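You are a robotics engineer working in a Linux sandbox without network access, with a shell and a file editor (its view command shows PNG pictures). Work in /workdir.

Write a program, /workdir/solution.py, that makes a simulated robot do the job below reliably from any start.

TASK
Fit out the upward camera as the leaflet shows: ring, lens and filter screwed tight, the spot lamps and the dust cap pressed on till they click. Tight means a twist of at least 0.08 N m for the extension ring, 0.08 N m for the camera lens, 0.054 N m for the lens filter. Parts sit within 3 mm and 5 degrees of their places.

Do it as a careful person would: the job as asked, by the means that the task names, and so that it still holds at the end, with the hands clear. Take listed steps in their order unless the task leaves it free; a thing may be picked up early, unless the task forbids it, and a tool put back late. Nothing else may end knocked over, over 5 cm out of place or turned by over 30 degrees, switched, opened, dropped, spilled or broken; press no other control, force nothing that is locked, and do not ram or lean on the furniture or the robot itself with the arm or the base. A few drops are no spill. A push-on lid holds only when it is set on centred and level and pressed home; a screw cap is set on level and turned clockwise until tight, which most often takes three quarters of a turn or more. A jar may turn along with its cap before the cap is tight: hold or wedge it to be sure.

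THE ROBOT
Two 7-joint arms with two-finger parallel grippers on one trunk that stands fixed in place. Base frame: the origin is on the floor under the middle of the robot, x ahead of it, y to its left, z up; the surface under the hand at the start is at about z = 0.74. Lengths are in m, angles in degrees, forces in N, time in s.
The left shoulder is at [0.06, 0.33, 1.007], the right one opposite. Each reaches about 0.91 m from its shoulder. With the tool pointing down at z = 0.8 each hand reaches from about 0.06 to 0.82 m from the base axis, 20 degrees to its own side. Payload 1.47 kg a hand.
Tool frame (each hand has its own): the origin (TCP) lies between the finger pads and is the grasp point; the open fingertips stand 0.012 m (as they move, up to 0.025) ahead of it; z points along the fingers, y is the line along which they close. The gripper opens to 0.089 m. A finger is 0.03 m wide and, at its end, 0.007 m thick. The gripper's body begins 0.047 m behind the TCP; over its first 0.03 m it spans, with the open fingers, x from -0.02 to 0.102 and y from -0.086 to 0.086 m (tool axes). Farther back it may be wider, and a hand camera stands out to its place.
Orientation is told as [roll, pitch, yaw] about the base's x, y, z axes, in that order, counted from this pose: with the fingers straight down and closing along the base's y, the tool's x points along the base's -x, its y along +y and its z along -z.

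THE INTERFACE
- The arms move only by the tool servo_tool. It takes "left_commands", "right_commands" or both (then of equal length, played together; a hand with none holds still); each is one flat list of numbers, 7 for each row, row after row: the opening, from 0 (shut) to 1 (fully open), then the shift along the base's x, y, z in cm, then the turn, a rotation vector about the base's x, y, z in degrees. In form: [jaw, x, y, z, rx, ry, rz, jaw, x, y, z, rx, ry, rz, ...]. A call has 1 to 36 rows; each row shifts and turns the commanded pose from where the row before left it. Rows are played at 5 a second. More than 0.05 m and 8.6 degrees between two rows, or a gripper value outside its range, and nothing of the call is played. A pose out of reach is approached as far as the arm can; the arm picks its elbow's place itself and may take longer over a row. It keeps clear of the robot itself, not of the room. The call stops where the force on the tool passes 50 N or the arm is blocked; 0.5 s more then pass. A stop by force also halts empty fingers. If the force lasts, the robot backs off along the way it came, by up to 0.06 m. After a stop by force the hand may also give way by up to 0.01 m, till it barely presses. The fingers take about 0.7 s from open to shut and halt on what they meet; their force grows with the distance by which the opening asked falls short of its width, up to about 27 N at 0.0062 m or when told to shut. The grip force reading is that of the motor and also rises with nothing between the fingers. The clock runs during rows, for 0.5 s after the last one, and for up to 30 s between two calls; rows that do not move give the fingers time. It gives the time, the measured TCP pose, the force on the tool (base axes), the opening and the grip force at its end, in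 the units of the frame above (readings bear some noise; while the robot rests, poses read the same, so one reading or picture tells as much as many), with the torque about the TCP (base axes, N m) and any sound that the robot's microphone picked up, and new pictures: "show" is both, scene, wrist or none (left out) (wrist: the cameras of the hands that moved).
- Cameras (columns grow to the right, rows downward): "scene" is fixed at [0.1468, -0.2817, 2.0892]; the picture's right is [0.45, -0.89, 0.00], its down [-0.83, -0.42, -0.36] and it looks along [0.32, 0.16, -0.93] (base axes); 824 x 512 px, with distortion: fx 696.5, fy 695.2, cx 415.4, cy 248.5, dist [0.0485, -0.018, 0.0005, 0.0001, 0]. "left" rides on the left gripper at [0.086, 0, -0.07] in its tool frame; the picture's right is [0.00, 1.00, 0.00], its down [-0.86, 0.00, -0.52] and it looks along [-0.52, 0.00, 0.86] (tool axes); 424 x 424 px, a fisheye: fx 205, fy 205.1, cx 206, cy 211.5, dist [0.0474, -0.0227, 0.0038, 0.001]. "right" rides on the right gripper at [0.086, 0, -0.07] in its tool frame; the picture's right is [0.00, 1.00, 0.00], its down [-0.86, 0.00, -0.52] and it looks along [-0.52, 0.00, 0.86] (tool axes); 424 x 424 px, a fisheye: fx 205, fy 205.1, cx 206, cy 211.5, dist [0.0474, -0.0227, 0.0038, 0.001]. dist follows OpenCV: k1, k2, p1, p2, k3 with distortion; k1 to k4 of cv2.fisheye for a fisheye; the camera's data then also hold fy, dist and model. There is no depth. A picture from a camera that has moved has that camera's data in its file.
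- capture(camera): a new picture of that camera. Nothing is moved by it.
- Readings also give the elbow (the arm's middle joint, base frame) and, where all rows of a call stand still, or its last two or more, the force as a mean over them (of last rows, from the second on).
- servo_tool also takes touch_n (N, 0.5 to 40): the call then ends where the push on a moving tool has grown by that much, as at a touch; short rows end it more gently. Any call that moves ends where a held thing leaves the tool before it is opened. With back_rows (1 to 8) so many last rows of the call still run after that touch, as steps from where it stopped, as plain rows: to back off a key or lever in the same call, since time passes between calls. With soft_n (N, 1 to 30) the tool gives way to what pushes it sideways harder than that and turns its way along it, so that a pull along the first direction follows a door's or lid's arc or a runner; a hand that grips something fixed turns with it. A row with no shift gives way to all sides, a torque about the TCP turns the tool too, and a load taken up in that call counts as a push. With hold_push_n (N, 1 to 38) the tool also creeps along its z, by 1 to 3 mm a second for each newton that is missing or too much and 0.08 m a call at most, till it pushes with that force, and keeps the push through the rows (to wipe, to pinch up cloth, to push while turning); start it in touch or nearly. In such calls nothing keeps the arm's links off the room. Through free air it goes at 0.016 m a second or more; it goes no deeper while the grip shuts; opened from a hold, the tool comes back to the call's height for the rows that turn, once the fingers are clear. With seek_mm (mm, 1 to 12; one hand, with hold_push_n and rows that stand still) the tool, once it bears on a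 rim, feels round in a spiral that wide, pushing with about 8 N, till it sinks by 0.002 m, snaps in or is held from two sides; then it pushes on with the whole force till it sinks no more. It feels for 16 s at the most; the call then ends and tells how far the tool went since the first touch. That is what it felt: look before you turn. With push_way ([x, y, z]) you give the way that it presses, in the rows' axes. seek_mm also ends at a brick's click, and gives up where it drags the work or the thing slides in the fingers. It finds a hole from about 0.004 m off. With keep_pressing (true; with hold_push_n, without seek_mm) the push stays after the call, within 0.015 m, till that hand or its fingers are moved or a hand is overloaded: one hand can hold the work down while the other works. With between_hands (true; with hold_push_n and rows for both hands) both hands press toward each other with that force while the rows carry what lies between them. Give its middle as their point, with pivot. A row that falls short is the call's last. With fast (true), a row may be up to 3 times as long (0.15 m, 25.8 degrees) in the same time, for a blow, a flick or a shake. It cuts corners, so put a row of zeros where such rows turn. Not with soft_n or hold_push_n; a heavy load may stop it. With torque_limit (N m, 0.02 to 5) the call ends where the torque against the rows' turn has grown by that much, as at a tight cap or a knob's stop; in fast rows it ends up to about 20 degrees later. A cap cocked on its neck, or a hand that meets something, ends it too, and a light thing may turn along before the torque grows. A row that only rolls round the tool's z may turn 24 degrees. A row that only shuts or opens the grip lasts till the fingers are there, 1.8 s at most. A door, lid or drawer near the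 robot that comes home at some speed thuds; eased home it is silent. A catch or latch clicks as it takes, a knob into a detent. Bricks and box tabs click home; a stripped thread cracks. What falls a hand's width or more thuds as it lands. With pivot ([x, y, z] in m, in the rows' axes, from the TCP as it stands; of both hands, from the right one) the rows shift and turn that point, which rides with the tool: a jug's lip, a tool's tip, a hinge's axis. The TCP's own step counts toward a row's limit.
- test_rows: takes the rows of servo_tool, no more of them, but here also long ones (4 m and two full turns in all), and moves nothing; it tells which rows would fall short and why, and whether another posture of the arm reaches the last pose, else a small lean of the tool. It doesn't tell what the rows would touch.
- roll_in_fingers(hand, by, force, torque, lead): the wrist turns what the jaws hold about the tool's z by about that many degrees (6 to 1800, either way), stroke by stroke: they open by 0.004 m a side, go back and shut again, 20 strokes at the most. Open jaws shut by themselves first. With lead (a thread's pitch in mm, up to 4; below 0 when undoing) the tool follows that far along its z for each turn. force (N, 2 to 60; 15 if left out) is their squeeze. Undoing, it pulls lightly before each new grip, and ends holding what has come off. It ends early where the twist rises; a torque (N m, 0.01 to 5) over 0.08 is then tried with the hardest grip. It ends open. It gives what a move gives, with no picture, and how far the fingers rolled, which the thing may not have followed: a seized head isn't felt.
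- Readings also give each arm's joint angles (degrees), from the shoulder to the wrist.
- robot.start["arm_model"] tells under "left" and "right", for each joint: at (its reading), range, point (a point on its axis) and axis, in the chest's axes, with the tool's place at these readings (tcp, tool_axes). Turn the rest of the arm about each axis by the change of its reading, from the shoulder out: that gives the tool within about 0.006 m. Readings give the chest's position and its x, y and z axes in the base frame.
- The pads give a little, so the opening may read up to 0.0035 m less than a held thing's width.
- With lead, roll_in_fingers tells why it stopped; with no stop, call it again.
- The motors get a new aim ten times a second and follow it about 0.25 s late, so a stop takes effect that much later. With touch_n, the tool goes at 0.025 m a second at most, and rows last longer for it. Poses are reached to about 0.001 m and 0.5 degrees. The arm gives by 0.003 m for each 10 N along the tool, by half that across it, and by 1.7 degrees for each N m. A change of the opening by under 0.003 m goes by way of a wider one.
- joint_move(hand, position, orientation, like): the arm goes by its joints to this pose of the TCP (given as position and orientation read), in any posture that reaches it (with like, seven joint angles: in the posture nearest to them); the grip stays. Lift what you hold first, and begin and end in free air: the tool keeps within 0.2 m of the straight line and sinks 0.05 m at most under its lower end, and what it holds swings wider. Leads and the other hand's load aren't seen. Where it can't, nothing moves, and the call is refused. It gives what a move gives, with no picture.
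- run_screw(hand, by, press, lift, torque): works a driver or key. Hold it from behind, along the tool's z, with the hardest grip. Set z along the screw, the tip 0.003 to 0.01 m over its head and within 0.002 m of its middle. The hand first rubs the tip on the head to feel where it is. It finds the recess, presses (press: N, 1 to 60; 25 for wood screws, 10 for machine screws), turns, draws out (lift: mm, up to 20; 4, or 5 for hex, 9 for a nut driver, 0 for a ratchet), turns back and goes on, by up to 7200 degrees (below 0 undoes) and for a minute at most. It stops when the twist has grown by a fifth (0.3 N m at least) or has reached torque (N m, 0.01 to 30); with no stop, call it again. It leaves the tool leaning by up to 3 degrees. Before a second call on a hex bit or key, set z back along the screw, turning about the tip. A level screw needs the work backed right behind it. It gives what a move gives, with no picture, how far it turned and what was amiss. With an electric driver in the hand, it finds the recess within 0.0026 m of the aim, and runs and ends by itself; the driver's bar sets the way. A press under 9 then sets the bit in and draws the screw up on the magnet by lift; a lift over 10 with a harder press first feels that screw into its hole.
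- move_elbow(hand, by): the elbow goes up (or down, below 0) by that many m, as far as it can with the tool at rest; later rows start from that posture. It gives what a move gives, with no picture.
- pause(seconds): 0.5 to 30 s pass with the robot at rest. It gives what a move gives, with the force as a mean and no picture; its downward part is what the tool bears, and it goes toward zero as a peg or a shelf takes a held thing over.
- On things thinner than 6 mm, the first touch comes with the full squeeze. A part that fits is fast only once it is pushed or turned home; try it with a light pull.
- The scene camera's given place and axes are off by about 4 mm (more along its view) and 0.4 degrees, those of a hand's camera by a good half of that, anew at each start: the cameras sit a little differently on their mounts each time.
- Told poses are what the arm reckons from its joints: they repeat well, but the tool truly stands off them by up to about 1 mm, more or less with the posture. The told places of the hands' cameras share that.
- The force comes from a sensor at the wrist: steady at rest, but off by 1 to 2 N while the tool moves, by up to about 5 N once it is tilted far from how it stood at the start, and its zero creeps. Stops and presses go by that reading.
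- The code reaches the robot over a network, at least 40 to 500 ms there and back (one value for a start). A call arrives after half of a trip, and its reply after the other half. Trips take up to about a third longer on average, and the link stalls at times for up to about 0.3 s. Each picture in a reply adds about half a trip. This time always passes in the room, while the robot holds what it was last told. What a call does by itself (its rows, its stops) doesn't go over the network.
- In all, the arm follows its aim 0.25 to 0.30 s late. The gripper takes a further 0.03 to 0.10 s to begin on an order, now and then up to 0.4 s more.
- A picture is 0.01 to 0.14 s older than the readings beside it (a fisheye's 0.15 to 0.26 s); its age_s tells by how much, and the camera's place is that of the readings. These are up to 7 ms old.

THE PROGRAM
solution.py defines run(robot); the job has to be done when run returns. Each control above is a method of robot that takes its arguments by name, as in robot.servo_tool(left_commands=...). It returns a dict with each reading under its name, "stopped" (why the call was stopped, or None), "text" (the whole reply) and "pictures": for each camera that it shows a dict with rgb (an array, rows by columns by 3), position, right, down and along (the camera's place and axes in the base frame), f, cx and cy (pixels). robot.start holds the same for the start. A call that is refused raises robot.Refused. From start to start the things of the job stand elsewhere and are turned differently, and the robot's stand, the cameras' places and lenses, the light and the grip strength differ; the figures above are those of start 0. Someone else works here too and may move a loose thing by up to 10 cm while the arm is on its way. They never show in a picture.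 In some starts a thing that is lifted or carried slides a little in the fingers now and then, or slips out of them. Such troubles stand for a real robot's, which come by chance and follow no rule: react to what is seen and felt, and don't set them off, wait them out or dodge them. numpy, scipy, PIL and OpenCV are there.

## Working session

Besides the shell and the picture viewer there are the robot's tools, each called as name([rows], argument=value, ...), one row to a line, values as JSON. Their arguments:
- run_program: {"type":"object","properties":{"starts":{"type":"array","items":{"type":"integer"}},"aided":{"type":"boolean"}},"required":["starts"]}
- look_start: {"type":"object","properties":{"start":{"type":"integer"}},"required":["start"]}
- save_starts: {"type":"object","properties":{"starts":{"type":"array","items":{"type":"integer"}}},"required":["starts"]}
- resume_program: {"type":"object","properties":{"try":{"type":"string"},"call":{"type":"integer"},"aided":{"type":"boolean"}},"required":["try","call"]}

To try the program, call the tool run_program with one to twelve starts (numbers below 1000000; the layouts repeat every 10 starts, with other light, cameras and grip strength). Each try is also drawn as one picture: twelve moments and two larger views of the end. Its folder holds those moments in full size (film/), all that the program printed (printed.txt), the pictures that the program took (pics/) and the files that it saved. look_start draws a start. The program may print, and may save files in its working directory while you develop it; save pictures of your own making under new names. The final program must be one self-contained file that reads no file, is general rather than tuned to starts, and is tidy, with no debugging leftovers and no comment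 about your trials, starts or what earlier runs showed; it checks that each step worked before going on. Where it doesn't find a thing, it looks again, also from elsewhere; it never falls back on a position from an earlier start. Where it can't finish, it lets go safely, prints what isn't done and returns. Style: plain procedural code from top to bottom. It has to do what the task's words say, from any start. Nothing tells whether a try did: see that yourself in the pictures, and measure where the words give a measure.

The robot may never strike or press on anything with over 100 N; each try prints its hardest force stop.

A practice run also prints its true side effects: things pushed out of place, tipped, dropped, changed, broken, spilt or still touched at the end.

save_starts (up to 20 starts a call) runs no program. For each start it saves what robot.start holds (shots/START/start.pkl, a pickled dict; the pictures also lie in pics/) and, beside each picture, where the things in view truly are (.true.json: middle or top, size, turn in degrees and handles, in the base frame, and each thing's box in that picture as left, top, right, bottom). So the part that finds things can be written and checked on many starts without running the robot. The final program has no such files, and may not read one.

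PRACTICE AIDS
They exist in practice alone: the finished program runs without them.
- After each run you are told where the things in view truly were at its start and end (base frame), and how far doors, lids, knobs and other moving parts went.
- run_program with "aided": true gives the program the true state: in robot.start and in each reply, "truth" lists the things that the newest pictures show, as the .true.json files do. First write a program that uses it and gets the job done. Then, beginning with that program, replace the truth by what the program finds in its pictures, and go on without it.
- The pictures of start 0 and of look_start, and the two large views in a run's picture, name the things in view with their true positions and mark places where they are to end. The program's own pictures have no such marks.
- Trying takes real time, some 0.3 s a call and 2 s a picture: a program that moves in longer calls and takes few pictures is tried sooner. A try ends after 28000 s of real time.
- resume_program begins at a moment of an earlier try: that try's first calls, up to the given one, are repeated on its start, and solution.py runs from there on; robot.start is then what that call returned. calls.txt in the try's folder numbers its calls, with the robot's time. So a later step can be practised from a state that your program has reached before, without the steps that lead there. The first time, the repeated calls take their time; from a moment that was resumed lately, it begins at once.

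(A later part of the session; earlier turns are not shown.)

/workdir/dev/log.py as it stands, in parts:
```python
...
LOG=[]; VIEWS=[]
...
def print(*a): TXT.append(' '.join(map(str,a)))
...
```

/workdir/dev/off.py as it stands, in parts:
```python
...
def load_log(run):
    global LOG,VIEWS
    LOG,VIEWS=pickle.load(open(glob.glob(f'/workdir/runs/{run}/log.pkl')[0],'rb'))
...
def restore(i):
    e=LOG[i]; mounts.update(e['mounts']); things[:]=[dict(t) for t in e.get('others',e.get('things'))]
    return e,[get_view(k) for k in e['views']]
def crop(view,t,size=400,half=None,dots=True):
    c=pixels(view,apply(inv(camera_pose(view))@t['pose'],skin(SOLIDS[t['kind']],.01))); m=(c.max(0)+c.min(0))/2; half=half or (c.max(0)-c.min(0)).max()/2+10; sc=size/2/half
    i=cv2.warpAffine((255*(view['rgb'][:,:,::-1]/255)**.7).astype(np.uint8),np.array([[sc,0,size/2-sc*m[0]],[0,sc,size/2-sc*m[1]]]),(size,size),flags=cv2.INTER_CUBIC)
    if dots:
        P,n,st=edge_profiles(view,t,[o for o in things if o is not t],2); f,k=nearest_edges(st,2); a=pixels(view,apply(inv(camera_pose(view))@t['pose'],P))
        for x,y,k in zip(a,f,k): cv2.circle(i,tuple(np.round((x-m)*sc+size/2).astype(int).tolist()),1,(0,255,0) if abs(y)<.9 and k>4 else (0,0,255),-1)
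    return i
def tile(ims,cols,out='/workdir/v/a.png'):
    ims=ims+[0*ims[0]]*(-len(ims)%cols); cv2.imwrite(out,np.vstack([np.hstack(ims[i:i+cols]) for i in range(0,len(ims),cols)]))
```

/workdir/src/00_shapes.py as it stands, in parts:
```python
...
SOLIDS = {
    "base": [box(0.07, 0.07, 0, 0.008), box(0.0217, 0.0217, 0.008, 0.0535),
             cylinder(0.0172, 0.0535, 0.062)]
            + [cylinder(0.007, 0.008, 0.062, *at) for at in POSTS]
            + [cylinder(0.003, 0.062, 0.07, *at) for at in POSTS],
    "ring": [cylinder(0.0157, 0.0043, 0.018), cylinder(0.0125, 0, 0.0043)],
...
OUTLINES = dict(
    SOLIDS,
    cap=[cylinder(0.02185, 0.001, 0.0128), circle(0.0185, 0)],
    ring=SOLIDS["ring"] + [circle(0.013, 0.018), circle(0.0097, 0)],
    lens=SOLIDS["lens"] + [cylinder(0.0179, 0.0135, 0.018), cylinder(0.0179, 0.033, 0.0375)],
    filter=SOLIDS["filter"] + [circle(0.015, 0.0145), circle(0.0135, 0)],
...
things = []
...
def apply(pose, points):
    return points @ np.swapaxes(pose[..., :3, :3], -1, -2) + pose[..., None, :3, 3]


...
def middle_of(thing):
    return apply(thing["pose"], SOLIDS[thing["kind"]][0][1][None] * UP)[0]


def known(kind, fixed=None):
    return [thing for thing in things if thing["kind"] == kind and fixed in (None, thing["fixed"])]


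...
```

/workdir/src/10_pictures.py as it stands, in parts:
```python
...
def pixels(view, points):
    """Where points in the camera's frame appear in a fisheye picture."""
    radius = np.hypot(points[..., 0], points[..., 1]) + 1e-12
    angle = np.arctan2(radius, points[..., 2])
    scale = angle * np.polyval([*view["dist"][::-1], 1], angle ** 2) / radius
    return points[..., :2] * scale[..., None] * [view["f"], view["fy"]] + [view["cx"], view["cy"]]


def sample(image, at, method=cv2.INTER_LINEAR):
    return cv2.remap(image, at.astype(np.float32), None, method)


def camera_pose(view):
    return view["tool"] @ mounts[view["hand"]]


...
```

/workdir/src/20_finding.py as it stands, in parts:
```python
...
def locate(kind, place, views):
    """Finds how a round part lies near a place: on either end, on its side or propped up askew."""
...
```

```bash
cd /workdir && cat src/30_arm.py src/40_survey.py
```

```text
# ---------------------------------------------------------------- moving an arm

ARM_RADIUS = 0.065
HAND_SKIN = skin([box(0.03, 0.058, -0.09, -0.043), box(0.042, 0.058, -0.16, -0.09),
                  box(0.026, 0.022, -0.102, -0.06, 0.088), box(0.03, 0.015, -0.13, -0.09, 0.06),
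                  box(0.017, 0.02, -0.124, -0.078, -0.045)], 0.009)


def aim(heading, lean):
    """The tool pointing down, its camera toward the heading and its fingers leaning that way."""
    return turn("xyz", [180, -lean, heading])


def forward(hand, angles):
    """Tool poses, joint points and joint axes for rows of joint angles."""
    model = readings["arm_model"][hand]
    link = np.tile(shift(*readings["chest position"]), (len(angles), 1, 1))
    points, axes = [], []
    for angle, point, axis in zip((angles - model["at"]).T, np.array(model["point"]), model["axis"]):
        points.append(apply(link, point[None])[:, 0])
        axes.append(link[:, :3, :3] @ axis)
        joint = np.tile(np.eye(4), (len(angles), 1, 1))
        joint[:, :3, :3] = Rotation.from_rotvec(np.outer(angle, axis / norm(axis)), degrees=True).as_matrix()
        joint[:, :3, 3] = point - joint[:, :3, :3] @ point
        link = link @ joint
    tool = shift(*model["tcp"])
    tool[:3, :3] = np.transpose(model["tool_axes"])
    return link @ tool, np.stack(points, 1), np.stack(axes, 1)


def bearing(hand, places):
    """The direction of places as seen from a shoulder."""
    offset = np.asarray(places)[..., :2] - readings["arm_model"][hand]["point"][0][:2]
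    return np.degrees(np.arctan2(offset[..., 1], offset[..., 0]))


def postures(hand, poses):
    """Joint angles with the elbow up for tool poses, and how awkward they are (inf: out of reach)."""
    model = readings["arm_model"][hand]
    low, high = np.transpose(model["range"])
    angles = np.tile([0.0, 30, 0, 90, 0, 60, 0], (len(poses), 1))
    angles[:, 0] = bearing(hand, poses[:, :3, 3]) * model["axis"][0][2]
    for count in range(40):
        tool, points, axes = forward(hand, angles)
        spin = Rotation.from_matrix(poses[:, :3, :3] @ np.swapaxes(tool[:, :3, :3], 1, 2)).as_rotvec()
        miss = np.hstack([poses[:, :3, 3] - tool[:, :3, 3], 0.3 * spin])
        slopes = np.concatenate([np.cross(axes, tool[:, None, :3, 3] - points), 0.3 * axes], 2)
        eager = slopes * np.array([1, 1, 0.02, 1, 0.5, 1, 1] if count > 7 else [0] * 6 + [1])[:, None]
        step = np.degrees(eager @ np.linalg.solve(np.swapaxes(slopes, 1, 2) @ eager + 1e-4 * np.eye(6), miss[..., None]))[..., 0]
        angles += step * 25 / np.maximum(np.abs(step).max(1, keepdims=True), 25)
        angles[:, 3] = np.maximum(angles[:, 3], 40)
    angles[:, 6] = (angles[:, 6] + 180) % 360 - 180
    reached = (norm(miss, axis=1) < 3e-4) & ((angles > low + 6) & (angles < high - 6)).all(1) & (np.abs(angles[:, 4]) < 115)
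    awkward = (np.maximum(60 - angles[:, 3], 0) / 20) ** 2 + ((angles[:, [2, 4, 6]] / [40, 100, 170]) ** 2).sum(1)
    return angles, np.where(reached, awkward, np.inf)


def room_at(points, most):
    """How far points are from the nearest thing, counted up to most."""
    room = np.full(points.shape[:-1], most)
    for thing in things:
        corners = apply(thing["pose"], skin(SOLIDS[thing["kind"]], 0.02))
        near = ((points > corners.min(0) - most) & (points < corners.max(0) + most)).all(-1)
        room[near] = np.minimum(room[near], distance(thing, points[near]))
    return room


def clearance(hand, angles, points):
    """For each posture, the room that is left round the arm and round points on the tool."""
    tool, joints, axes = forward(hand, angles)
    ends = [(joints[:, 0], joints[:, 3]), (joints[:, 3], joints[:, 4]), (joints[:, 4], joints[:, 6])]
    ends += [(joints[:, i] - 0.05 * axes[:, i], joints[:, i] + 0.05 * axes[:, i]) for i in (3, 5)]
    arm = np.concatenate([np.linspace(one, other, 8, axis=1) for one, other in ends], 1)
    points = apply(tool, points)
    room = np.minimum(room_at(points, 0.03).min(1), room_at(arm, 0.1).min(1) - ARM_RADIUS)
    lowest = np.minimum(points[..., 2].min(1), arm[..., 2].min(1) - ARM_RADIUS)
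    return np.where(lowest > TABLE + 0.0005, room, -1)


def hand_skin(width):
    return np.vstack([HAND_SKIN, skin(finger_solids(width), 0.005)])


def rate(hand, poses, width, margin):
    """How awkward and cramped tool poses are (inf: they cannot be taken with that margin)."""
    angles, cost = postures(hand, poses.reshape(-1, 4, 4))
    reached = np.isfinite(cost)
    if reached.any():
        room = clearance(hand, angles[reached], hand_skin(width))
        cost[reached] += np.where(room > margin, 0.02 / np.maximum(room, margin), np.inf)
    return cost.reshape(poses.shape[:-2])


def note(reply):
    readings.update(reply)
    return reply


def servo(robot, hand, goal=None, width=None, pace=0.02, rest=0, **options):
    """Moves the tool straight to a pose; with width, the fingers go to that opening.

    Rows count from the pose last commanded, not from the measured one, so that pose is kept track of.
    """
    if width is not None:
        jaws[hand] = min(width / 0.089, 1)
    here = targets[hand]
    goal = here if goal is None else goal
    point = here[:3, 3] + options.get("pivot", 0)
    step = apply(goal @ inv(here), point[None])[0] - point
    spin = Rotation.from_matrix(goal[:3, :3] @ here[:3, :3].T).as_rotvec(degrees=True)
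    count = min(int(max(norm(step) / pace, norm(spin) / 8.5)) + 1, 36 - rest)
    rows = [jaws[hand], *(100 * step / count), *(spin / count)] * count + [jaws[hand], 0, 0, 0, 0, 0, 0] * rest
    reply = note(robot.servo_tool(**{hand + "_commands": [float(value) for value in rows]}, **options))
    if "on the row's line" in (reply["stopped"] or ""):
        share = (tool_pose(hand) - here)[:3, 3] @ step / max(step @ step, 1e-9)
        goal = shift(*point) @ nudge(share * np.r_[step, np.radians(spin)]) @ shift(*-point) @ here
    elif reply["stopped"] or "out of reach" in reply["text"]:
        goal = tool_pose(hand)
    targets[hand] = goal
    return reply


def glide(robot, hand, goal, **options):
    """A straight move through free air, which must not be stopped."""
    reply = servo(robot, hand, goal, **options)
    if reply["stopped"]:
        raise RuntimeError(f"the {hand} hand was stopped: {reply['stopped']}")


def swing(robot, hand, first, last, goal=None):
    """Goes from one posture to another, in pieces so short that the arm has no cause to take another way."""
    count = int(np.max(np.abs(last - first) / [65, 45, 45, 45, 45, 45, 90])) + 1
    pieces = np.linspace(first, last, count + 1)[1:]
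    poses = forward(hand, pieces)[0]
    if goal is not None:
        poses[-1] = goal
    for angles, pose in zip(pieces, poses):
        orientation = Rotation.from_matrix((pose @ turn("y", 180))[:3, :3]).as_euler("xyz", degrees=True)
        try:
            reply = note(robot.joint_move(hand=hand, position=pose[:3, 3].tolist(),
                                          orientation=orientation.tolist(), like=angles.tolist()))
        except robot.Refused:
            print('TROUBLE refused', first.round(), last.round())
            reply = servo(robot, hand, pose)
        if np.abs(readings[hand + "_joint angles"] - angles).max() > 25: print('TROUBLE posture', angles.round(), readings[hand + "_joint angles"])
        targets[hand] = tool_pose(hand) if reply["stopped"] else pose
        if reply["stopped"]:
            raise RuntimeError(f"the {hand} arm was stopped: {reply['stopped']}")


def travel(robot, hand, goal, load=None):
    """Goes to a pose by the joints, raising the arm on the way as far as is needed to stay clear."""
    first = np.array(readings[hand + "_joint angles"])
    last = postures(hand, goal[None])[0][0]
    points = hand_skin(readings[hand + "_grip_width"])
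    if load:
        points = np.vstack([points, apply(load["hold"], skin(SOLIDS[load["kind"]], 0.005))])
    raise_arm = np.array([0, -1, 0, 0, 0, -0.5, 0])
    lifts = sorted(((a, b) for a in (0, 8, 16, 28, 45) for b in (0, 8, 16, 28, 45)), key=sum)
    ways = []
    for before, after in lifts:
        stops = [first + before * raise_arm] * (before > 0) + [last + after * raise_arm] * (after > 0) + [last]
        path = np.vstack([np.linspace(one, other, int(np.abs(other - one).max() / 2) + 4)
                          for one, other in zip([first] + stops, stops)])
        tools = forward(hand, path)[0]
        room = np.minimum(clearance(hand, path, points), apply(tools, points)[..., 2].min(1) - TABLE)
        wanted = [0.7 * room[end] + 0.1 * norm(tools[:, :3, 3] - tools[end, :3, 3], axis=1) for end in (0, -1)]
        ways.append(((room / np.clip(np.minimum(*wanted), 0.001, 0.025))[1:].min(), stops))
        if ways[-1][0] >= 1:
            break
    ease, stops = max(ways, key=lambda way: way[0])
    if ease < 0.2:
        raise RuntimeError(f"there is no clear way for the {hand} arm")
    for one, other in zip([first] + stops, stops):
        swing(robot, hand, one, other, goal if other is last else None)


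def park(robot, hand):
    """Takes a hand to its own side, high up and out of the other arm's way."""
    pose = shift(0.2, 0.6 * SIDE[hand], TABLE + 0.36) @ aim(60 * SIDE[hand], 0)
    if norm(tool_pose(hand)[:3, 3] - pose[:3, 3]) > 0.02:
        travel(robot, hand, pose)


def make_way(robot, hand):
    park(robot, "left" if hand == "right" else "right")


# ---------------------------------------------------------------- looking over the table

def look(robot, hand):
    note(robot.pause(seconds=0.5))
    return make_view(hand, robot.capture(camera=hand)["pictures"][hand])


def look_from(robot, hand, poses):
    """Takes a view from each of the tool poses."""
    make_way(robot, hand)
    servo(robot, hand, width=0.089)
    views = []
    for pose in poses:
        travel(robot, hand, pose)
        views.append(look(robot, hand))
    return views


def sweep(robot, height, xs, ys):
    """Views straight down from a grid of places, each by the hand on that side."""
    views = []
    for hand in SIDE:
        places = [(x, y) for row, y in enumerate(sorted(ys, key=abs)) for x in xs[::(-1) ** row] if (y >= 0) == (hand == "left")]
        poses = [shift(x, y, TABLE + height) @ aim(bearing(hand, (x, y)), 31) @ shift(*-mounts[hand][:3, 3]) for x, y in places]
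        poses = [pose for pose in poses if rate(hand, pose[None], 0.089, 0.015)[0] < 2.5]
        if poses:
            views += look_from(robot, hand, poses)
    return views


def look_round(robot, hand, place):
    """Close views of a place from directions that differ as much as can be."""
    poses = np.array([shift(*place) @ aim(bearing(hand, place) + heading, lean)
                      @ shift(*-(mounts[hand] @ [0, -0.02, span, 1])[:3])
                      for heading in range(-100, 101, 25) for lean in (0, 20, 40, 60) for span in (0.18, 0.24, 0.32)])
    cost = rate(hand, poses, 0.089, 0.015) + 40 * norm(poses[:, :3, 3] - place, axis=1)
    chosen, novelty = [], np.full(len(poses), 1.5)
    while len(chosen) < 6 and np.isfinite(cost).any():
        best = np.argmin(cost - 6 * novelty)
        chosen.append(best)
        cost[best] = np.inf
        novelty = np.minimum(novelty, norm(poses[:, :3, :3] - poses[best, :3, :3], axis=(1, 2)))
    return look_from(robot, hand, poses[sorted(chosen)])


def nearest_hands(place):
    return sorted(SIDE, key=lambda hand: -SIDE[hand] * place[1])


def calibrate(robot, hand, slack):
    """Finds where the camera sits on a hand, from its views of the base."""
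    base = known("base")[0]
    views = look_round(robot, hand, base["pose"][:3, 3] + 0.04 * UP)
    if views and fit(base, views, slack, free_mount=True) < 0.5:
        raise RuntimeError("the base is not where it seemed to be")


def find_base(robot):
    """Looks from above all that may stand on the table, then closely at the base with each hand."""
    for xs, ys in (((0.48, 0.68), (0.42, 0.14, -0.14, -0.42)), ((0.42, 0.58, 0.74), (0.56, 0.28, 0, -0.28, -0.56))):
        things[:] = [{"kind": "unseen", "pose": shift(z=TABLE), "fixed": False}]
        find_things(sweep(robot, 0.44, xs, ys))
        if known("base") and known("leaflet"):
            break
    if not known("base"):
        raise RuntimeError("the camera's base was not found")
    base = known("base")[0]
    near, far = nearest_hands(middle_of(base))
    calibrate(robot, near, [0.005, 0.005, 0.001, 0.1, 0.1, 3])
    calibrate(robot, far, [0.001, 0.001, 0.001, 0.1, 0.1, 0.2])
    base["fixed"] = True


def survey(robot):
    """Finds the loose things afresh; if a part is missing, it looks from more places."""
    y = known("base")[0]["pose"][1, 3]
    views = []
    for xs, ys in (((0.45, 0.6, 0.75), (-0.33, -0.11, 0.11, 0.33)),
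                   ((0.36, 0.52, 0.67, 0.82), (-0.66, -0.44, -0.22, 0, 0.22, 0.44, 0.66))):
        views += sweep(robot, 0.31, xs, y + np.array(ys))
        find_things(views)
        if all(len(known(kind)) == number_of(kind) for kind in PARTS):
            break


def wake(robot):
    """Takes in the start's readings and lifts both hands above whatever stands on the table."""
    note(robot.start)
    for hand in SIDE:
        picture = robot.start["pictures"][hand]
        camera = shift(*picture["position"])
        camera[:3, :3] = Rotation.from_matrix(np.transpose([picture[axis] for axis in ("right", "down", "along")])).as_matrix()
        mounts[hand] = inv(tool_pose(hand)) @ camera
        targets[hand] = tool_pose(hand)
        servo(robot, hand, shift(z=TABLE + 0.38 - tool_pose(hand)[2, 3]) @ tool_pose(hand), 0.089)
```

```bash
cd /workdir && cat src/50_planning.py src/60_steps.py
```

```text
# ---------------------------------------------------------------- choosing how to hold a part

# For each part, in the leaflet's order: width in the grip, least height of the fingertips over its
# foot, height of its foot over the base's when home, how much higher it first enters its seat, and
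# the most that it is pushed on with, in newtons.
PARTS = {
    "ring": {"colour": "brass", "width": 0.032, "low": 0.007, "home": 0.058, "entry": 0.004, "push": 2},
    "lens": {"colour": "black", "width": 0.036, "low": 0.022, "home": 0.072, "entry": 0.004, "push": 2},
    "filter": {"colour": "red", "width": 0.0355, "low": 0.0055, "home": 0.117, "entry": 0.003, "push": 2},
    "frame": {"colour": "blue", "width": 0.024, "low": 0.002, "home": 0.062, "entry": 0.009, "push": 6},
    "lamp": {"colour": "neutral", "width": 0.022, "low": 0.024, "home": 0.0655, "entry": 0.009, "push": 12},
    "cap": {"colour": "yellow", "width": 0.0437, "low": 0.0025, "home": 0.126, "entry": 0.006, "push": 24},
}
SCREWED = ("ring", "lens", "filter")
GAP = 0.011
STROKE = 90
PITCH = 0.0008
HOVER = 0.05


def is_lying(thing):
    return abs(thing["pose"][2, 2]) < 0.5


def grip(part, lean):
    """The tool's pose in a part's frame when it holds the part at a lean."""
    sizes = PARTS[part["kind"]]
    sine, cosine = np.sin(np.radians(lean)), np.cos(np.radians(lean))
    ahead, aside, low = np.clip(0.03 * sine, -0.009, 0.009) * cosine, 0, sizes["low"]
    if part["kind"] == "frame":
        ahead, aside = -0.012, 0.052
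    if is_lying(part):
        ahead, low = np.sign(lean) * (sizes["width"] / 2 - 0.002 - 0.015 * abs(cosine)), min(low, 0.014)
    return [shift(ahead, y, low + 0.015 * abs(sine)) @ aim(0, lean) @ shift(z=-fingertip(sizes["width"])) for y in {aside, -aside}]


def best_turn(hand, kind, poses, hold, heights, stroke=0):
    """Of all turns of some poses that leave a part looking the same, the one that suits a hand best.

    The hand must be free at each of the heights over it, and through a clockwise stroke from it.
    """
    step = 90 if kind == "frame" else 15
    turned = np.array([[pose @ turn("z", angle) for angle in range(0, 360, step)] for pose in poses])
    tools = np.array([shift(z=height) for height in heights])[:, None, None] @ turned @ hold
    cost = rate(hand, tools, PARTS[kind]["width"] + GAP, 0.002).max(0)
    cost[np.abs(tools[0, ..., 2, 1]) > 0.1] = np.inf
    cost = np.max([np.roll(cost, count, 1) for count in range(stroke // step + 1)], 0)
    return cost.min(), turned.reshape(-1, 4, 4)[cost.argmin()]


def plan(part, seats, stroke=0):
    """The best hand, grip and turns for taking a part to one of some seats; None if there is no way."""
    kind, best = part["kind"], None
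    leans = (45, 55, 65, -45, -55, 80, 90, 100, -80, -90, -100) if is_lying(part) else (0, 10, 20, 30, 40)
    heights = np.linspace(0, 0.09, 7) if kind == "frame" else (0, 0.02, HOVER)
    for lean in leans:
        for hold in grip(part, lean):
            for hand in SIDE:
                cost, source = best_turn(hand, kind, [part["pose"]], hold, (0, 0.02, HOVER))
                cost += abs(lean) / 10
                if cost < (best["cost"] if best else np.inf):
                    more, seat = best_turn(hand, kind, seats, hold, heights, stroke)
                    if cost + more < (best["cost"] if best else np.inf):
                        best = {"cost": cost + more, "part": part, "hand": hand, "grip": hold, "source": source, "lean": lean,
                                "seat": seat, "hover": heights[-1]}
    return best


def free_seats(kind):
    """The poses in which a part of this kind is still missing on the camera."""
    places = SOCKETS if kind == "lamp" else [(0, 0)]
    seats = [known("base")[0]["pose"] @ shift(x, y, PARTS[kind]["home"]) for x, y in places]
    return [seat for seat in seats if all(norm((seat - part["pose"])[:3, 3]) > 0.02 for part in known(kind, fixed=True))]


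def plan_mounting(part):
    kind = part["kind"]
    if is_lying(part) and kind != "lamp":
        return None
    job = plan(part, free_seats(kind), STROKE * (kind in SCREWED))
    return job and dict(job, mounting=True)


def plan_setting_aside(part):
    """A way to put a part down on bare table, so that it is easier to take from there."""
    places = GRID[::20, ::20].reshape(-1, 3)
    room = np.minimum(bare_room[::20, ::20].ravel(), room_at(places + LOW * UP, 0.09))
    handy = [0.52, 0.7 * known("base")[0]["pose"][1, 3], TABLE]
    for index in np.argsort(norm(places - handy, axis=1) - 8 * room)[:6]:
        place = shift(*places[index])
        choices = [[place]]
        if is_lying(part):
            rest = [look[1] for look in LOOKS if look[0] == part["kind"]][-1]
            choices = choices * (part["kind"] != "lamp") + [[place @ turn("z", 180) @ rest]]
        for seats in choices:
            job = plan(part, seats)
            if job:
                return dict(job, mounting=False)
    return None


def shut_in_by_frame():
    """Loose parts that could hardly be taken once the frame is on."""
    base = known("base")[0]
    near = [part for kind in ("lamp", "cap") for part in known(kind, fixed=False) if distance(base, middle_of(part)[None])[0] < 0.06]
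    things.append({"kind": "frame", "pose": free_seats("frame")[0], "fixed": False})
    shut_in = [part for part in near if not plan_mounting(part)]
    things.pop()
    return shut_in


def next_job(kind):
    """What to do next for a part of this kind: mount it, or first move it or what is in its way."""
    loose = known(kind, fixed=False)
    to_move = shut_in_by_frame() if kind == "frame" else []
    if not to_move:
        jobs = [job for job in map(plan_mounting, loose) if job]
        if jobs:
            return min(jobs, key=lambda job: job["cost"])
        to_move = loose + [other for part in loose for other in things if other["kind"] in PARTS and not other["fixed"]
                           and 0 < distance(other, middle_of(part)[None])[0] < 0.06]
    for job in filter(None, map(plan_setting_aside, to_move)):
        return job
    raise RuntimeError(f"no {kind} can be taken" if loose else f"no loose {kind} is in sight")


# ---------------------------------------------------------------- handling a part

def held_pose(job):
    return tool_pose(job["hand"]) @ job["part"]["hold"]


def rise(robot, hand, height, **options):
    return servo(robot, hand, shift(z=height) @ targets[hand], **options)


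def check_grip(job):
    kind = job["part"]["kind"]
    if not -0.0045 < readings[job["hand"] + "_grip_width"] - PARTS[kind]["width"] < 0.002:
        raise RuntimeError(f"the {kind} is not held as it should be")


def pick_up(robot, job):
    """Grips a part, checking on the way down that it is still there, and lifts it."""
    part, hand = job["part"], job["hand"]
    part["pose"] = job["source"]
    make_way(robot, hand)
    servo(robot, hand, width=PARTS[part["kind"]]["width"] + GAP)
    travel(robot, hand, shift(z=HOVER) @ part["pose"] @ job["grip"])
    for height in (0.03, 0):
        if fit(part, [look(robot, hand)], ON_TABLE) < 0.45:
            raise RuntimeError(f"the {part['kind']} is not where it was seen")
        glide(robot, hand, shift(z=height) @ part["pose"] @ job["grip"], pace=0.005, touch_n=6)
    glide(robot, hand, None, width=0)
    check_grip(job)
    job["source"], part["hold"] = part["pose"], inv(job["grip"])
    things[:] = [thing for thing in things if thing is not part]
    glide(robot, hand, shift(z=HOVER) @ targets[hand], pace=0.005, touch_n=12)
    check_grip(job)


def measure_hold(job, view):
    """Finds how the part sits in the fingers: as it was gripped, unless the view shows that it has slid."""
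    part = job["part"]
    pads = view["tool"] @ shift(z=0.015)
    kept, slid = (dict(part, pose=held_pose(job)) for _ in range(2))
    as_kept = fit(kept, [view], [0.0003, 0.0001, 0.0003, 0.05, 0.3, 0.1], pads)
    as_slid = fit(slid, [view], [0.002, 0.0002, 0.003, 0.1, 4, 0.2], pads, reach=16)
    if max(as_kept, as_slid) < 0.4:
        raise RuntimeError(f"the {part['kind']} has shifted too far in the fingers")
    part["pose"] = (slid if as_slid > as_kept + 0.12 else kept)["pose"]
    part["hold"] = inv(view["tool"]) @ part["pose"]


def measure_seat(job, view):
    """Corrects the seat, and all that is mounted, to where this hand sees it from here."""
    host = (known("frame", fixed=True) or known("base"))[0]
    before = host["pose"]
    things.append(job["part"])
    agreement = fit(host, [view], [0.0008, 0.0008, 0.0005, 0.03, 0.03, 0.3])
    things.pop()
    change, host["pose"] = host["pose"] @ inv(before), before
    if agreement > 0.4:
        job["seat"] = change @ job["seat"]
        for thing in things:
            if thing["fixed"]:
                thing["pose"] = change @ thing["pose"]


def line_up(robot, job, height):
    """Measures the held part and its seat in one view and brings the part to a height over the seat."""
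    view = look(robot, job["hand"])
    check_grip(job)
    measure_hold(job, view)
    if job["mounting"]:
        measure_seat(job, view)
    glide(robot, job["hand"], shift(z=height) @ job["seat"] @ inv(job["part"]["hold"]), pace=0.004, touch_n=6)


def height_over_seat(job):
    return held_pose(job)[2, 3] - job["seat"][2, 3]


def press_down(robot, job, force):
    """Lowers the held part till it clicks or bears the force; tells whether it clicked."""
    hand = job["hand"]
    resting = readings[hand + "_ft_force"][2]
    reply = rise(robot, hand, -height_over_seat(job), pace=0.001, touch_n=5)
    for _ in range(20):
        print('  press',np.round((held_pose(job)-job['seat'])[:3,3]*1000,1),readings[hand+'_ft_force'],[l for l in reply['text'].split('\n') if 'heard' in l])
        if "snap" in reply["text"]:
            return True
        check_grip(job)
        if readings[hand + "_ft_force"][2] - resting > force or height_over_seat(job) < -0.004:
            break
        reply = rise(robot, hand, -0.002, pace=0.001)
    return False


def twist_on(job):
    """The torque about the seat's axis with which the part resists being screwed on."""
    hand = job["hand"]
    arm = tool_pose(hand)[:3, 3] - job["seat"][:3, 3]
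    return readings[hand + "_torque"][2] + np.cross(arm, readings[hand + "_ft_force"])[2]


def turn_part(robot, job, start, angle, **options):
    """Turns the hand about the seat's axis to an angle clockwise from start, following the thread."""
    axis = shift(*(start @ job["part"]["hold"])[:3, 3])
    goal = shift(z=-PITCH * angle / 360 - 0.002 * (angle > 0)) @ axis @ turn("z", -angle) @ inv(axis) @ start
    reply = servo(robot, job["hand"], goal, pivot=(axis - targets[job["hand"]])[:3, 3].tolist(), **options)
    return reply, Rotation.from_matrix((start @ inv(tool_pose(job["hand"])))[:3, :3]).as_rotvec(degrees=True)[2]


def screw_tight(robot, job):
    """Turns the part clockwise, stroke by stroke, till it comes up hard against its shoulder."""
    hand, kind = job["hand"], job["part"]["kind"]
    start, turned = shift(z=(tool_pose(hand) - targets[hand])[2, 3]) @ targets[hand], 0
    proud = max(height_over_seat(job), 0.002)
    for _ in range(18):
        slack = twist_on(job)
        reply, angle = turn_part(robot, job, start, STROKE, torque_limit=0.15)
        if reply['stopped'] or turned<50: print('  stroke',round(turned+angle),'%.3f %.3f'%(slack,twist_on(job)),readings[hand+'_ft_force'],reply['stopped'])
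        if reply["stopped"]:
            for goal in angle + np.arange(2, 24, 2):
                check_grip(job)
                _, angle = turn_part(robot, job, start, goal)
                print('    step',round(turned+angle),'%.3f'%twist_on(job),readings[hand+'_ft_force'])
                if twist_on(job) - slack > 0.2:
                    return
        turned += angle
        start = shift(z=max(proud - PITCH * turned / 360, 0)) @ job["seat"] @ job["grip"]
        job["part"]["hold"] = inv(job["grip"])
        glide(robot, hand, None, width=PARTS[kind]["width"] + GAP)
        turn_part(robot, job, start, 0)
        glide(robot, hand, None, width=0)
        check_grip(job)
    raise RuntimeError(f"the {kind} does not come tight")


def set_on(robot, job):
    """Lines the held part up and lowers it onto its seat; tells whether it went on as it should."""
    kind = job["part"]["kind"]
    for height in (0.012, 0.004):
        line_up(robot, job, PARTS[kind]["entry"] + height)
    if not job["mounting"]:
        rise(robot, job["hand"], -height_over_seat(job) - 0.003, pace=0.001, touch_n=2.5)
        return True
    clicked = press_down(robot, job, PARTS[kind]["push"])
    return clicked if kind in ("lamp", "cap") else height_over_seat(job) < 0.0055


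def let_go(robot, job):
    part, hand = job["part"], job["hand"]
    servo(robot, hand, width=PARTS[part["kind"]]["width"] + GAP)
    part.pop("hold", None)
    rise(robot, hand, job["hover"], pace=0.01)


def part_on_seat(robot, job):
    """The part as the hand's camera sees it on its seat; None if its edges or its colour are not there."""
    part, view = dict(job["part"], pose=job["seat"]), look(robot, job["hand"])
    agreement = fit(part, [view], [0.001, 0.001, 0.002, 1, 1, 1])
    at, seen = sees(view, apply(part["pose"], skin(SOLIDS[part["kind"]], 0.003))[None])
    coloured = sample(colours(view)[PARTS[part["kind"]]["colour"]].astype(np.float32), at)[seen]
    print('  colour %.2f'%coloured.mean())
    return part if agreement > 0.42 and coloured.mean() > 0.15 else None


def carry_out(robot, job):
    """Takes a part to its seat, makes it fast there as its kind needs, and checks that it stays."""
    part, hand, kind = job["part"], job["hand"], job["part"]["kind"]
    print(kind, job['hand'], job['lean'], job['mounting'], readings['t'])
    pick_up(robot, job)
    travel(robot, hand, shift(z=job["hover"]) @ job["seat"] @ job["grip"], part)
    if not set_on(robot, job):
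        print('TROUBLE second set_on')
        glide(robot, hand, shift(z=0.03) @ targets[hand], pace=0.002, touch_n=8)
        if not set_on(robot, job):
            raise RuntimeError(f"the {kind} does not go onto its seat")
    if job["mounting"] and kind in SCREWED:
        screw_tight(robot, job)
    let_go(robot, job)
    if not part_on_seat(robot, job):
        raise RuntimeError(f"the {kind} did not stay where it was put")
    things.append(dict(part, pose=job["seat"], fixed=job["mounting"]))


def back_out(robot, job):
    """After a mishap, puts what is still held back where it came from and lifts the hand clear."""
    hand = job["hand"]
    if "hold" in job["part"] and readings[hand + "_grip_width"] > 0.005:
        try:
            glide(robot, hand, shift(z=job["hover"]) @ targets[hand], pace=0.005, touch_n=8)
            check_grip(job)
            travel(robot, hand, shift(z=0.03) @ job["source"] @ inv(job["part"]["hold"]), job["part"])
            rise(robot, hand, -0.035, pace=0.002, touch_n=3)
        except RuntimeError as trouble:
            print(trouble)
    let_go(robot, job)


def mount(robot, kind):
    """Mounts all parts of one kind; after a mishap it finds out where things are and tries again."""
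    for _ in range(2 * number_of(kind) + 5):
        job = None
        try:
            job = next_job(kind)
            carry_out(robot, job)
        except RuntimeError as trouble:
            print('TROUBLE', readings['t'], kind, trouble)
            was_taken = job and "hold" in job["part"]
            if job:
                back_out(robot, job)
            left_on_seat = was_taken and part_on_seat(robot, job)
            if left_on_seat:
                things.append(left_on_seat)
            else:
                survey(robot)
        if not free_seats(kind):
            return
    raise RuntimeError(f"the {kind} could not be mounted")


def run(robot):
    try:
        wake(robot)
        find_base(robot)
        survey(robot)
        for kind in PARTS:
            mount(robot, kind)
    except (RuntimeError, robot.Refused) as trouble:
        missing = [kind for kind in PARTS if len(known(kind, fixed=True)) < number_of(kind)]
        print(f"Not done: {', '.join(missing)} ({trouble})")
    for hand in SIDE:
        try:
            park(robot, hand)
        except (RuntimeError, robot.Refused) as trouble:
            print(f"The {hand} hand stays where it is: {trouble}")
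```

```bash
cd /workdir && cat dev/t11.py dev/off.py dev/log.py dev/r9.py dev/mk.py dev/r3.py dev/ed.py; ls runs | tail -30; nproc
```

```text
exec(open('dev/off.py').read())
ims=[]; rng=np.random.default_rng(1); OUT=[]
for run in sorted(glob.glob('runs/025_*')):
    load_log(run[5:])
    for i,e in enumerate(LOG):
        if e['what']=='insp' and e['kind'] in sys.argv[1:]:
            e,vs=restore(i); k=e['kind']; c=np.array(e['truth']['centre']); near=[t for t in known(k) if norm(middle_of(t)-c)<.03]
            things[:]=[t for t in things if not any(t is n for n in near)]
            if not vs: continue
            t0=time.time(); R=locate(k,c+rng.normal(size=3)*.005,vs)
            if not R: print(run[-2:],i,k,'none'); continue
            tl=lambda t:np.degrees(np.arccos(t['pose'][2,2]))
            alt=([r for r in R if r['pose'][:3,2]@R[0]['pose'][:3,2]<.8]+[dict(R[0],ev=0,score=0)])[0]
            H=skin(SOLIDS[k],.01)[:,2].max(); OUT.append((run[5:],i,R[0],e['truth']))
            print(run[-2:],i,k,'true',e['truth']['tilt'],'| tilt %.0f q%.2f e%.0f err'%(tl(R[0]),R[0]['score'],R[0]['ev']),np.round(((R[0]['pose']@[0,0,H/2,1])[:3]-c)*1000,1),'alt %.0f q%.2f e%.0f'%(tl(alt),alt['score'],alt['ev']),'%.0fs'%(time.time()-t0))
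pickle.dump(OUT,open('v/loc_%s.pkl'%sys.argv[1],'wb'))
import glob,pickle,time,sys
for f in sorted(glob.glob('/workdir/src/*.py')): exec(compile(open(f).read(),f,'exec'))
np.set_printoptions(precision=4,suppress=True,linewidth=170)
def told_mount(h,c):
    T=np.eye(4); T[:3]=np.c_[c['right'],c['down'],c['along'],c['position']]; T[:3,:3]=Rotation.from_matrix(T[:3,:3]).as_matrix(); return inv(tool_pose(h))@T
def load_survey(s):
    V=pickle.load(open(f'/workdir/runs/010_start{s}/survey.pkl','rb')); T={}; views=[]; things.clear()
    for v in V:
        for t in v[3]: T[(t['name'],tuple(np.round(t['centre'][:2],2)))]=t
        if v[0]=='scene': continue
        readings.update(v[1]); mounts[v[0]]=told_mount(v[0],v[2]); views.append(make_view(v[0],v[2]))
    return views,list(T.values())
def draw(view,ths,sc=3,gamma=0.75):
    i=cv2.resize((255*(view['rgb'][:,:,::-1]/255)**gamma).astype(np.uint8),None,fx=sc,fy=sc,interpolation=cv2.INTER_CUBIC)
    for t in ths:
        P,f,n,c=match_edges(view,t,[o for o in ths if o is not t],2); a=pixels(view,apply(inv(camera_pose(view))@t['pose'],P))
        for x,y,k in zip(a,f,c): cv2.circle(i,tuple(np.round((x+.5)*sc-.5).astype(int).tolist()),1,(0,255,0) if abs(y)<.9 and k>4 else (0,0,255),-1)
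    return i
def load_log(run):
    global LOG,VIEWS
    LOG,VIEWS=pickle.load(open(glob.glob(f'/workdir/runs/{run}/log.pkl')[0],'rb'))
def get_view(i):
    h,r,p,tr=VIEWS[i]; readings.update(r); v=make_view(h,dict(p,rgb=cv2.imdecode(p['rgb'],1))); v['truth']=tr; v['id']=i; return v
def restore(i):
    e=LOG[i]; mounts.update(e['mounts']); things[:]=[dict(t) for t in e.get('others',e.get('things'))]
    return e,[get_view(k) for k in e['views']]
def crop(view,t,size=400,half=None,dots=True):
    c=pixels(view,apply(inv(camera_pose(view))@t['pose'],skin(SOLIDS[t['kind']],.01))); m=(c.max(0)+c.min(0))/2; half=half or (c.max(0)-c.min(0)).max()/2+10; sc=size/2/half
    i=cv2.warpAffine((255*(view['rgb'][:,:,::-1]/255)**.7).astype(np.uint8),np.array([[sc,0,size/2-sc*m[0]],[0,sc,size/2-sc*m[1]]]),(size,size),flags=cv2.INTER_CUBIC)
    if dots:
        P,n,st=edge_profiles(view,t,[o for o in things if o is not t],2); f,k=nearest_edges(st,2); a=pixels(view,apply(inv(camera_pose(view))@t['pose'],P))
        for x,y,k in zip(a,f,k): cv2.circle(i,tuple(np.round((x-m)*sc+size/2).astype(int).tolist()),1,(0,255,0) if abs(y)<.9 and k>4 else (0,0,255),-1)
    return i
def tile(ims,cols,out='/workdir/v/a.png'):
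    ims=ims+[0*ims[0]]*(-len(ims)%cols); cv2.imwrite(out,np.vstack([np.hstack(ims[i:i+cols]) for i in range(0,len(ims),cols)]))

# ---- development logging
import pickle, time, copy, traceback
np.set_printoptions(precision=4,suppress=True,linewidth=170)
LOG=[]; VIEWS=[]
def _th(): return [dict(t) for t in things]
def look(robot, hand):
    note(robot.pause(seconds=0.5))
    r=robot.capture(camera=hand); v=make_view(hand, r["pictures"][hand]); v['id']=len(VIEWS)
    p=dict(r['pictures'][hand]); p['rgb']=cv2.imencode('.png',p['rgb'])[1]
    VIEWS.append((hand,{k:x for k,x in readings.items() if k not in('pictures','text','truth')},p,r.get('truth')))
    return v
_fit=fit; _find=find_things; QUIET=[0]
def fit(thing,views,*a,**k):
    if QUIET[0]: return _fit(thing,views,*a,**k)
    e=dict(what='fit',thing=dict(thing),others=[dict(t) for t in things if t is not thing],views=[v['id'] for v in views],mounts=dict(mounts),a=a,k=k); p0=thing['pose']
    q=_fit(thing,views,*a,**k); e['q']=q; e['pose']=thing['pose']; LOG.append(e)
    print('  fit#%d t%.0f %s %s q%.2f d'%(len(LOG)-1,readings['t'],views[0]['hand'][0],thing['kind'],q),np.round((thing['pose']-p0)[:3,3]*1000,1),np.round(Rotation.from_matrix((thing['pose']@inv(p0))[:3,:3]).as_rotvec(degrees=True),1))
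    return q
def find_things(views,*a):
    LOG.append(dict(what='find',things=_th(),views=[v['id'] for v in views],mounts=dict(mounts))); QUIET[0]=1
    try: r=_find(views,*a)
    finally: QUIET[0]=0
    print('  find#%d t%.0f n%d'%(len(LOG)-1,readings['t'],len(views)),' '.join('%s%s(%.3f,%.3f)%.1f'%(t['kind'],'~' if t['pose'][2,2]<.3 else '',*middle_of(t)[:2],t.get('score',0)) for t in things if not t['fixed'] and t['kind'] not in('stand',)))
    return r
_run=run; _print=print; TXT=[]
def print(*a): TXT.append(' '.join(map(str,a)))
def run(robot):
    t0=time.process_time()
    try: _run(robot)
    except Exception: print(traceback.format_exc())
    pickle.dump((LOG,VIEWS),open('log.pkl','wb')); print('END t',readings['t'],'cpu %.0f'%(time.process_time()-t0)); open('log.txt','w').write('\n'.join(TXT)+'\n')
    _print('\n'.join(l[:160] for l in TXT if l.startswith(('TROUBLE','Traceback','END','Not done','The '))))
def run(robot):
    wake(robot); find_base(robot); survey(robot); rng=np.random.default_rng(int(readings['t']*10)); B=known('base')[0]['pose']
    def tru(): return robot.capture(camera='scene')['truth']
    for kind in ('lamp','cap','filter','lens','ring'):
        try:
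            job=min(filter(None,(plan(p,[B@shift(z=.15)]) for p in known(kind) if not is_lying(p))),key=lambda j:j['cost']); h=job['hand']; pick_up(robot,job)
            at=B[:3,3]+np.r_[rng.uniform(-.09,.05),rng.uniform(-.1,.1),.14]
            travel(robot,h,shift(*at)@aim(bearing(h,at),rng.uniform(0,75))); servo(robot,h,width=.089); rise(robot,h,.05)
        except Exception as e: print('TROUBLE',e)
    note(robot.pause(seconds=3))
    views=sweep(robot,0.31,(0.45,0.6,0.75),B[1,3]+np.array((-0.33,-0.11,0.11,0.33))); old=_th(); find_things(views)
    for h in SIDE: park(robot,h)
    for t in tru():
        k={'extension ring':'ring','camera lens':'lens','lens filter':'filter','spot lamp':'lamp','dust cap':'cap'}.get(t['name'])
        if k and all(norm(middle_of(o)-t['centre'])>.008 for o in old if o['kind']==k):
            print('TROUBLE',k,t['centre'],t['tilt'])
            try: vs=look_round(robot,nearest_hands(t['centre'])[0],np.array(t['centre'])+.01*UP)
            except Exception as e: print('TROUBLE',e); continue
            LOG.append(dict(what='insp',things=_th(),views=[v['id'] for v in vs],mounts=dict(mounts),kind=k,truth=t))
# usage: mk.py run logindex devrun.py  -> solution.py that starts from that logged state
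import sys,glob,pickle,base64
LOG,V=pickle.load(open(glob.glob(f'/workdir/runs/{sys.argv[1]}/log.pkl')[0],'rb')); e=LOG[int(sys.argv[2])]
th=e['things'] if e['what']=='find' else e['others']+[e['thing']]
src=''.join(open(f).read() for f in sorted(glob.glob('/workdir/src/*.py')))
src+='''
def resume(robot):
    import pickle,base64
    th,m=pickle.loads(base64.b64decode(%r)); things[:]=th; mounts.update(m); note(robot.start)
    for h in SIDE: targets[h]=tool_pose(h); jaws[h]=min(1,readings[h+'_grip_width']/0.089) if readings[h+'_finger_force']<10 else 0
'''%base64.b64encode(pickle.dumps((th,e['mounts'])))
open('/workdir/solution.py','w').write(src+open(sys.argv[3]).read()+(open('/workdir/dev/log.py').read() if len(sys.argv)<5 else ''))
def wake(robot): resume(robot)
def find_base(robot): pass
_survey=survey; _n=[0]
def survey(robot,*a):
    _n[0]+=1
    if _n[0]>1: _survey(robot,*a)
def ed(f,*pairs):
    import glob
    f=glob.glob('/workdir/src/%s*'%f)[0]; s=open(f).read()
    for a,b in zip(pairs[::2],pairs[1::2]):
        if isinstance(a,tuple):
            i=s.index(a[0]); j=s.index(a[1],i+1) if a[1] else len(s); s=s[:i]+b+s[j:]
        else:
            assert s.count(a)==1,(s.count(a),a); s=s.replace(a,b)
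    open(f,'w').write(s)
017_start7
017_start8
017_start9
018_start7
019_start3
020_start7
021_start11
021_start13
021_start17
021_start36
022_start4
023_start4
024_start40
024_start41
024_start42
024_start43
024_start44
024_start45
024_start46
024_start47
024_start48
024_start49
024_start51
024_start53
025_start50
025_start52
025_start54
025_start57
025_start58
025_start59
2
```

```bash
cd /workdir && cat > dev/t12.py <<'E'
exec(open('dev/off.py').read())
OUTLINES['lens']=SOLIDS['lens']
ims=[]; rng=np.random.default_rng(1)
for run in sorted(glob.glob('runs/025_*')):
    load_log(run[5:])
    for i,e in enumerate(LOG):
        if e['what']=='insp' and e['kind']=='lens':
            e,vs=restore(i); k=e['kind']; c=np.array(e['truth']['centre']); near=[t for t in known(k) if norm(middle_of(t)-c)<.03]
            things[:]=[t for t in things if not any(t is n for n in near)]
            if not vs: continue
            R=locate(k,c,vs); print(run,i,e['truth']['tilt'],np.round(((R[0]['pose']@[0,0,.024,1])[:3]-c)*1000,1))
            ims+=[crop(v,R[0],300) for v in vs[:6:2]]+[crop(v,R[0],300,dots=False) for v in vs[:6:2]]
tile(ims[:24],6)
E
python dev/t12.py
```

```text
runs/025_start52 16 90 [ 0.4  0.6 -0.4]
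runs/025_start54 16 90 [ 0.4 -0.3  0.1]
runs/025_start57 16 90 [ 0.   0.7 -0.6]
runs/025_start58 16 90 [-0.1 -0.4  0.1]
runs/025_start59 16 90 [-0.3  0.3 -0.3]
```

View /workdir/v/a.png

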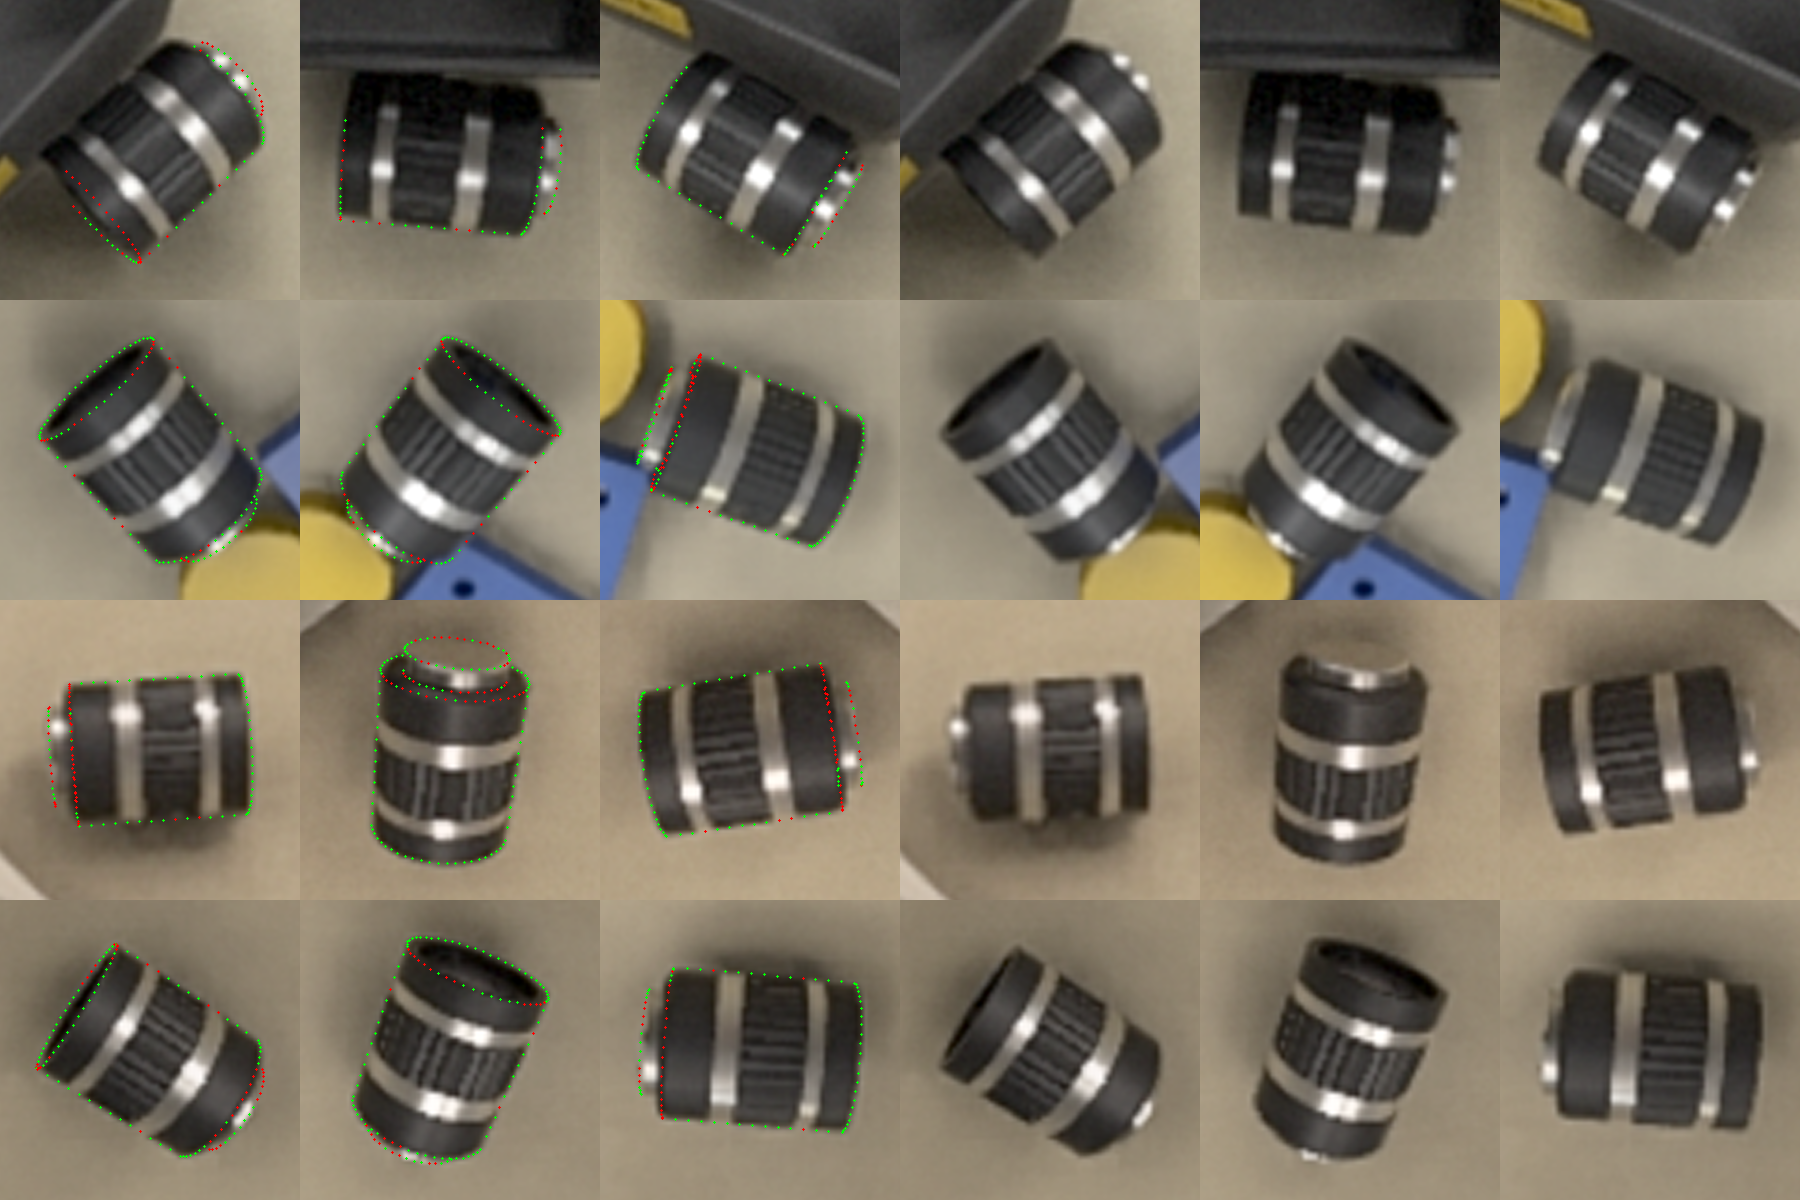

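```bash
cd /workdir && cat > dev/t12.py <<'E'
exec(open('dev/off.py').read())
OUTLINES['lens']=SOLIDS['lens']
zs=np.arange(0,.052,.00025); acc=[]
for run in sorted(glob.glob('runs/025_*'))[2:5]:
    load_log(run[5:])
    for i,e in enumerate(LOG):
        if e['what']=='insp' and e['kind']=='lens':
            e,vs=restore(i); k=e['kind']; c=np.array(e['truth']['centre']); near=[t for t in known(k) if norm(middle_of(t)-c)<.03]
            things[:]=[t for t in things if not any(t is n for n in near)]
            R=locate(k,c,vs)[0]
            for v in vs:
                T=inv(camera_pose(v))@R['pose']; eye=inv(T)[:3,3]; d=eye[:2]/norm(eye[:2])*.0179
                P=np.c_[np.tile(d,(len(zs),1)),zs]; acc.append(sample(v['smooth'],pixels(v,apply(T,P))[None],cv2.INTER_CUBIC)[0].mean(1))
a=np.mean(acc,0); g=np.gradient(a)
for j in range(1,len(g)-1):
    if abs(g[j])>3 and abs(g[j])>=abs(g[j-1]) and abs(g[j])>abs(g[j+1]): print(zs[j],g[j])
E
python dev/t12.py
```

```text
0.00475 -9.018833
0.0165 15.346893
0.022 -16.090511
0.0365 15.088795
0.04025 -14.539204
0.04825 4.5718
```

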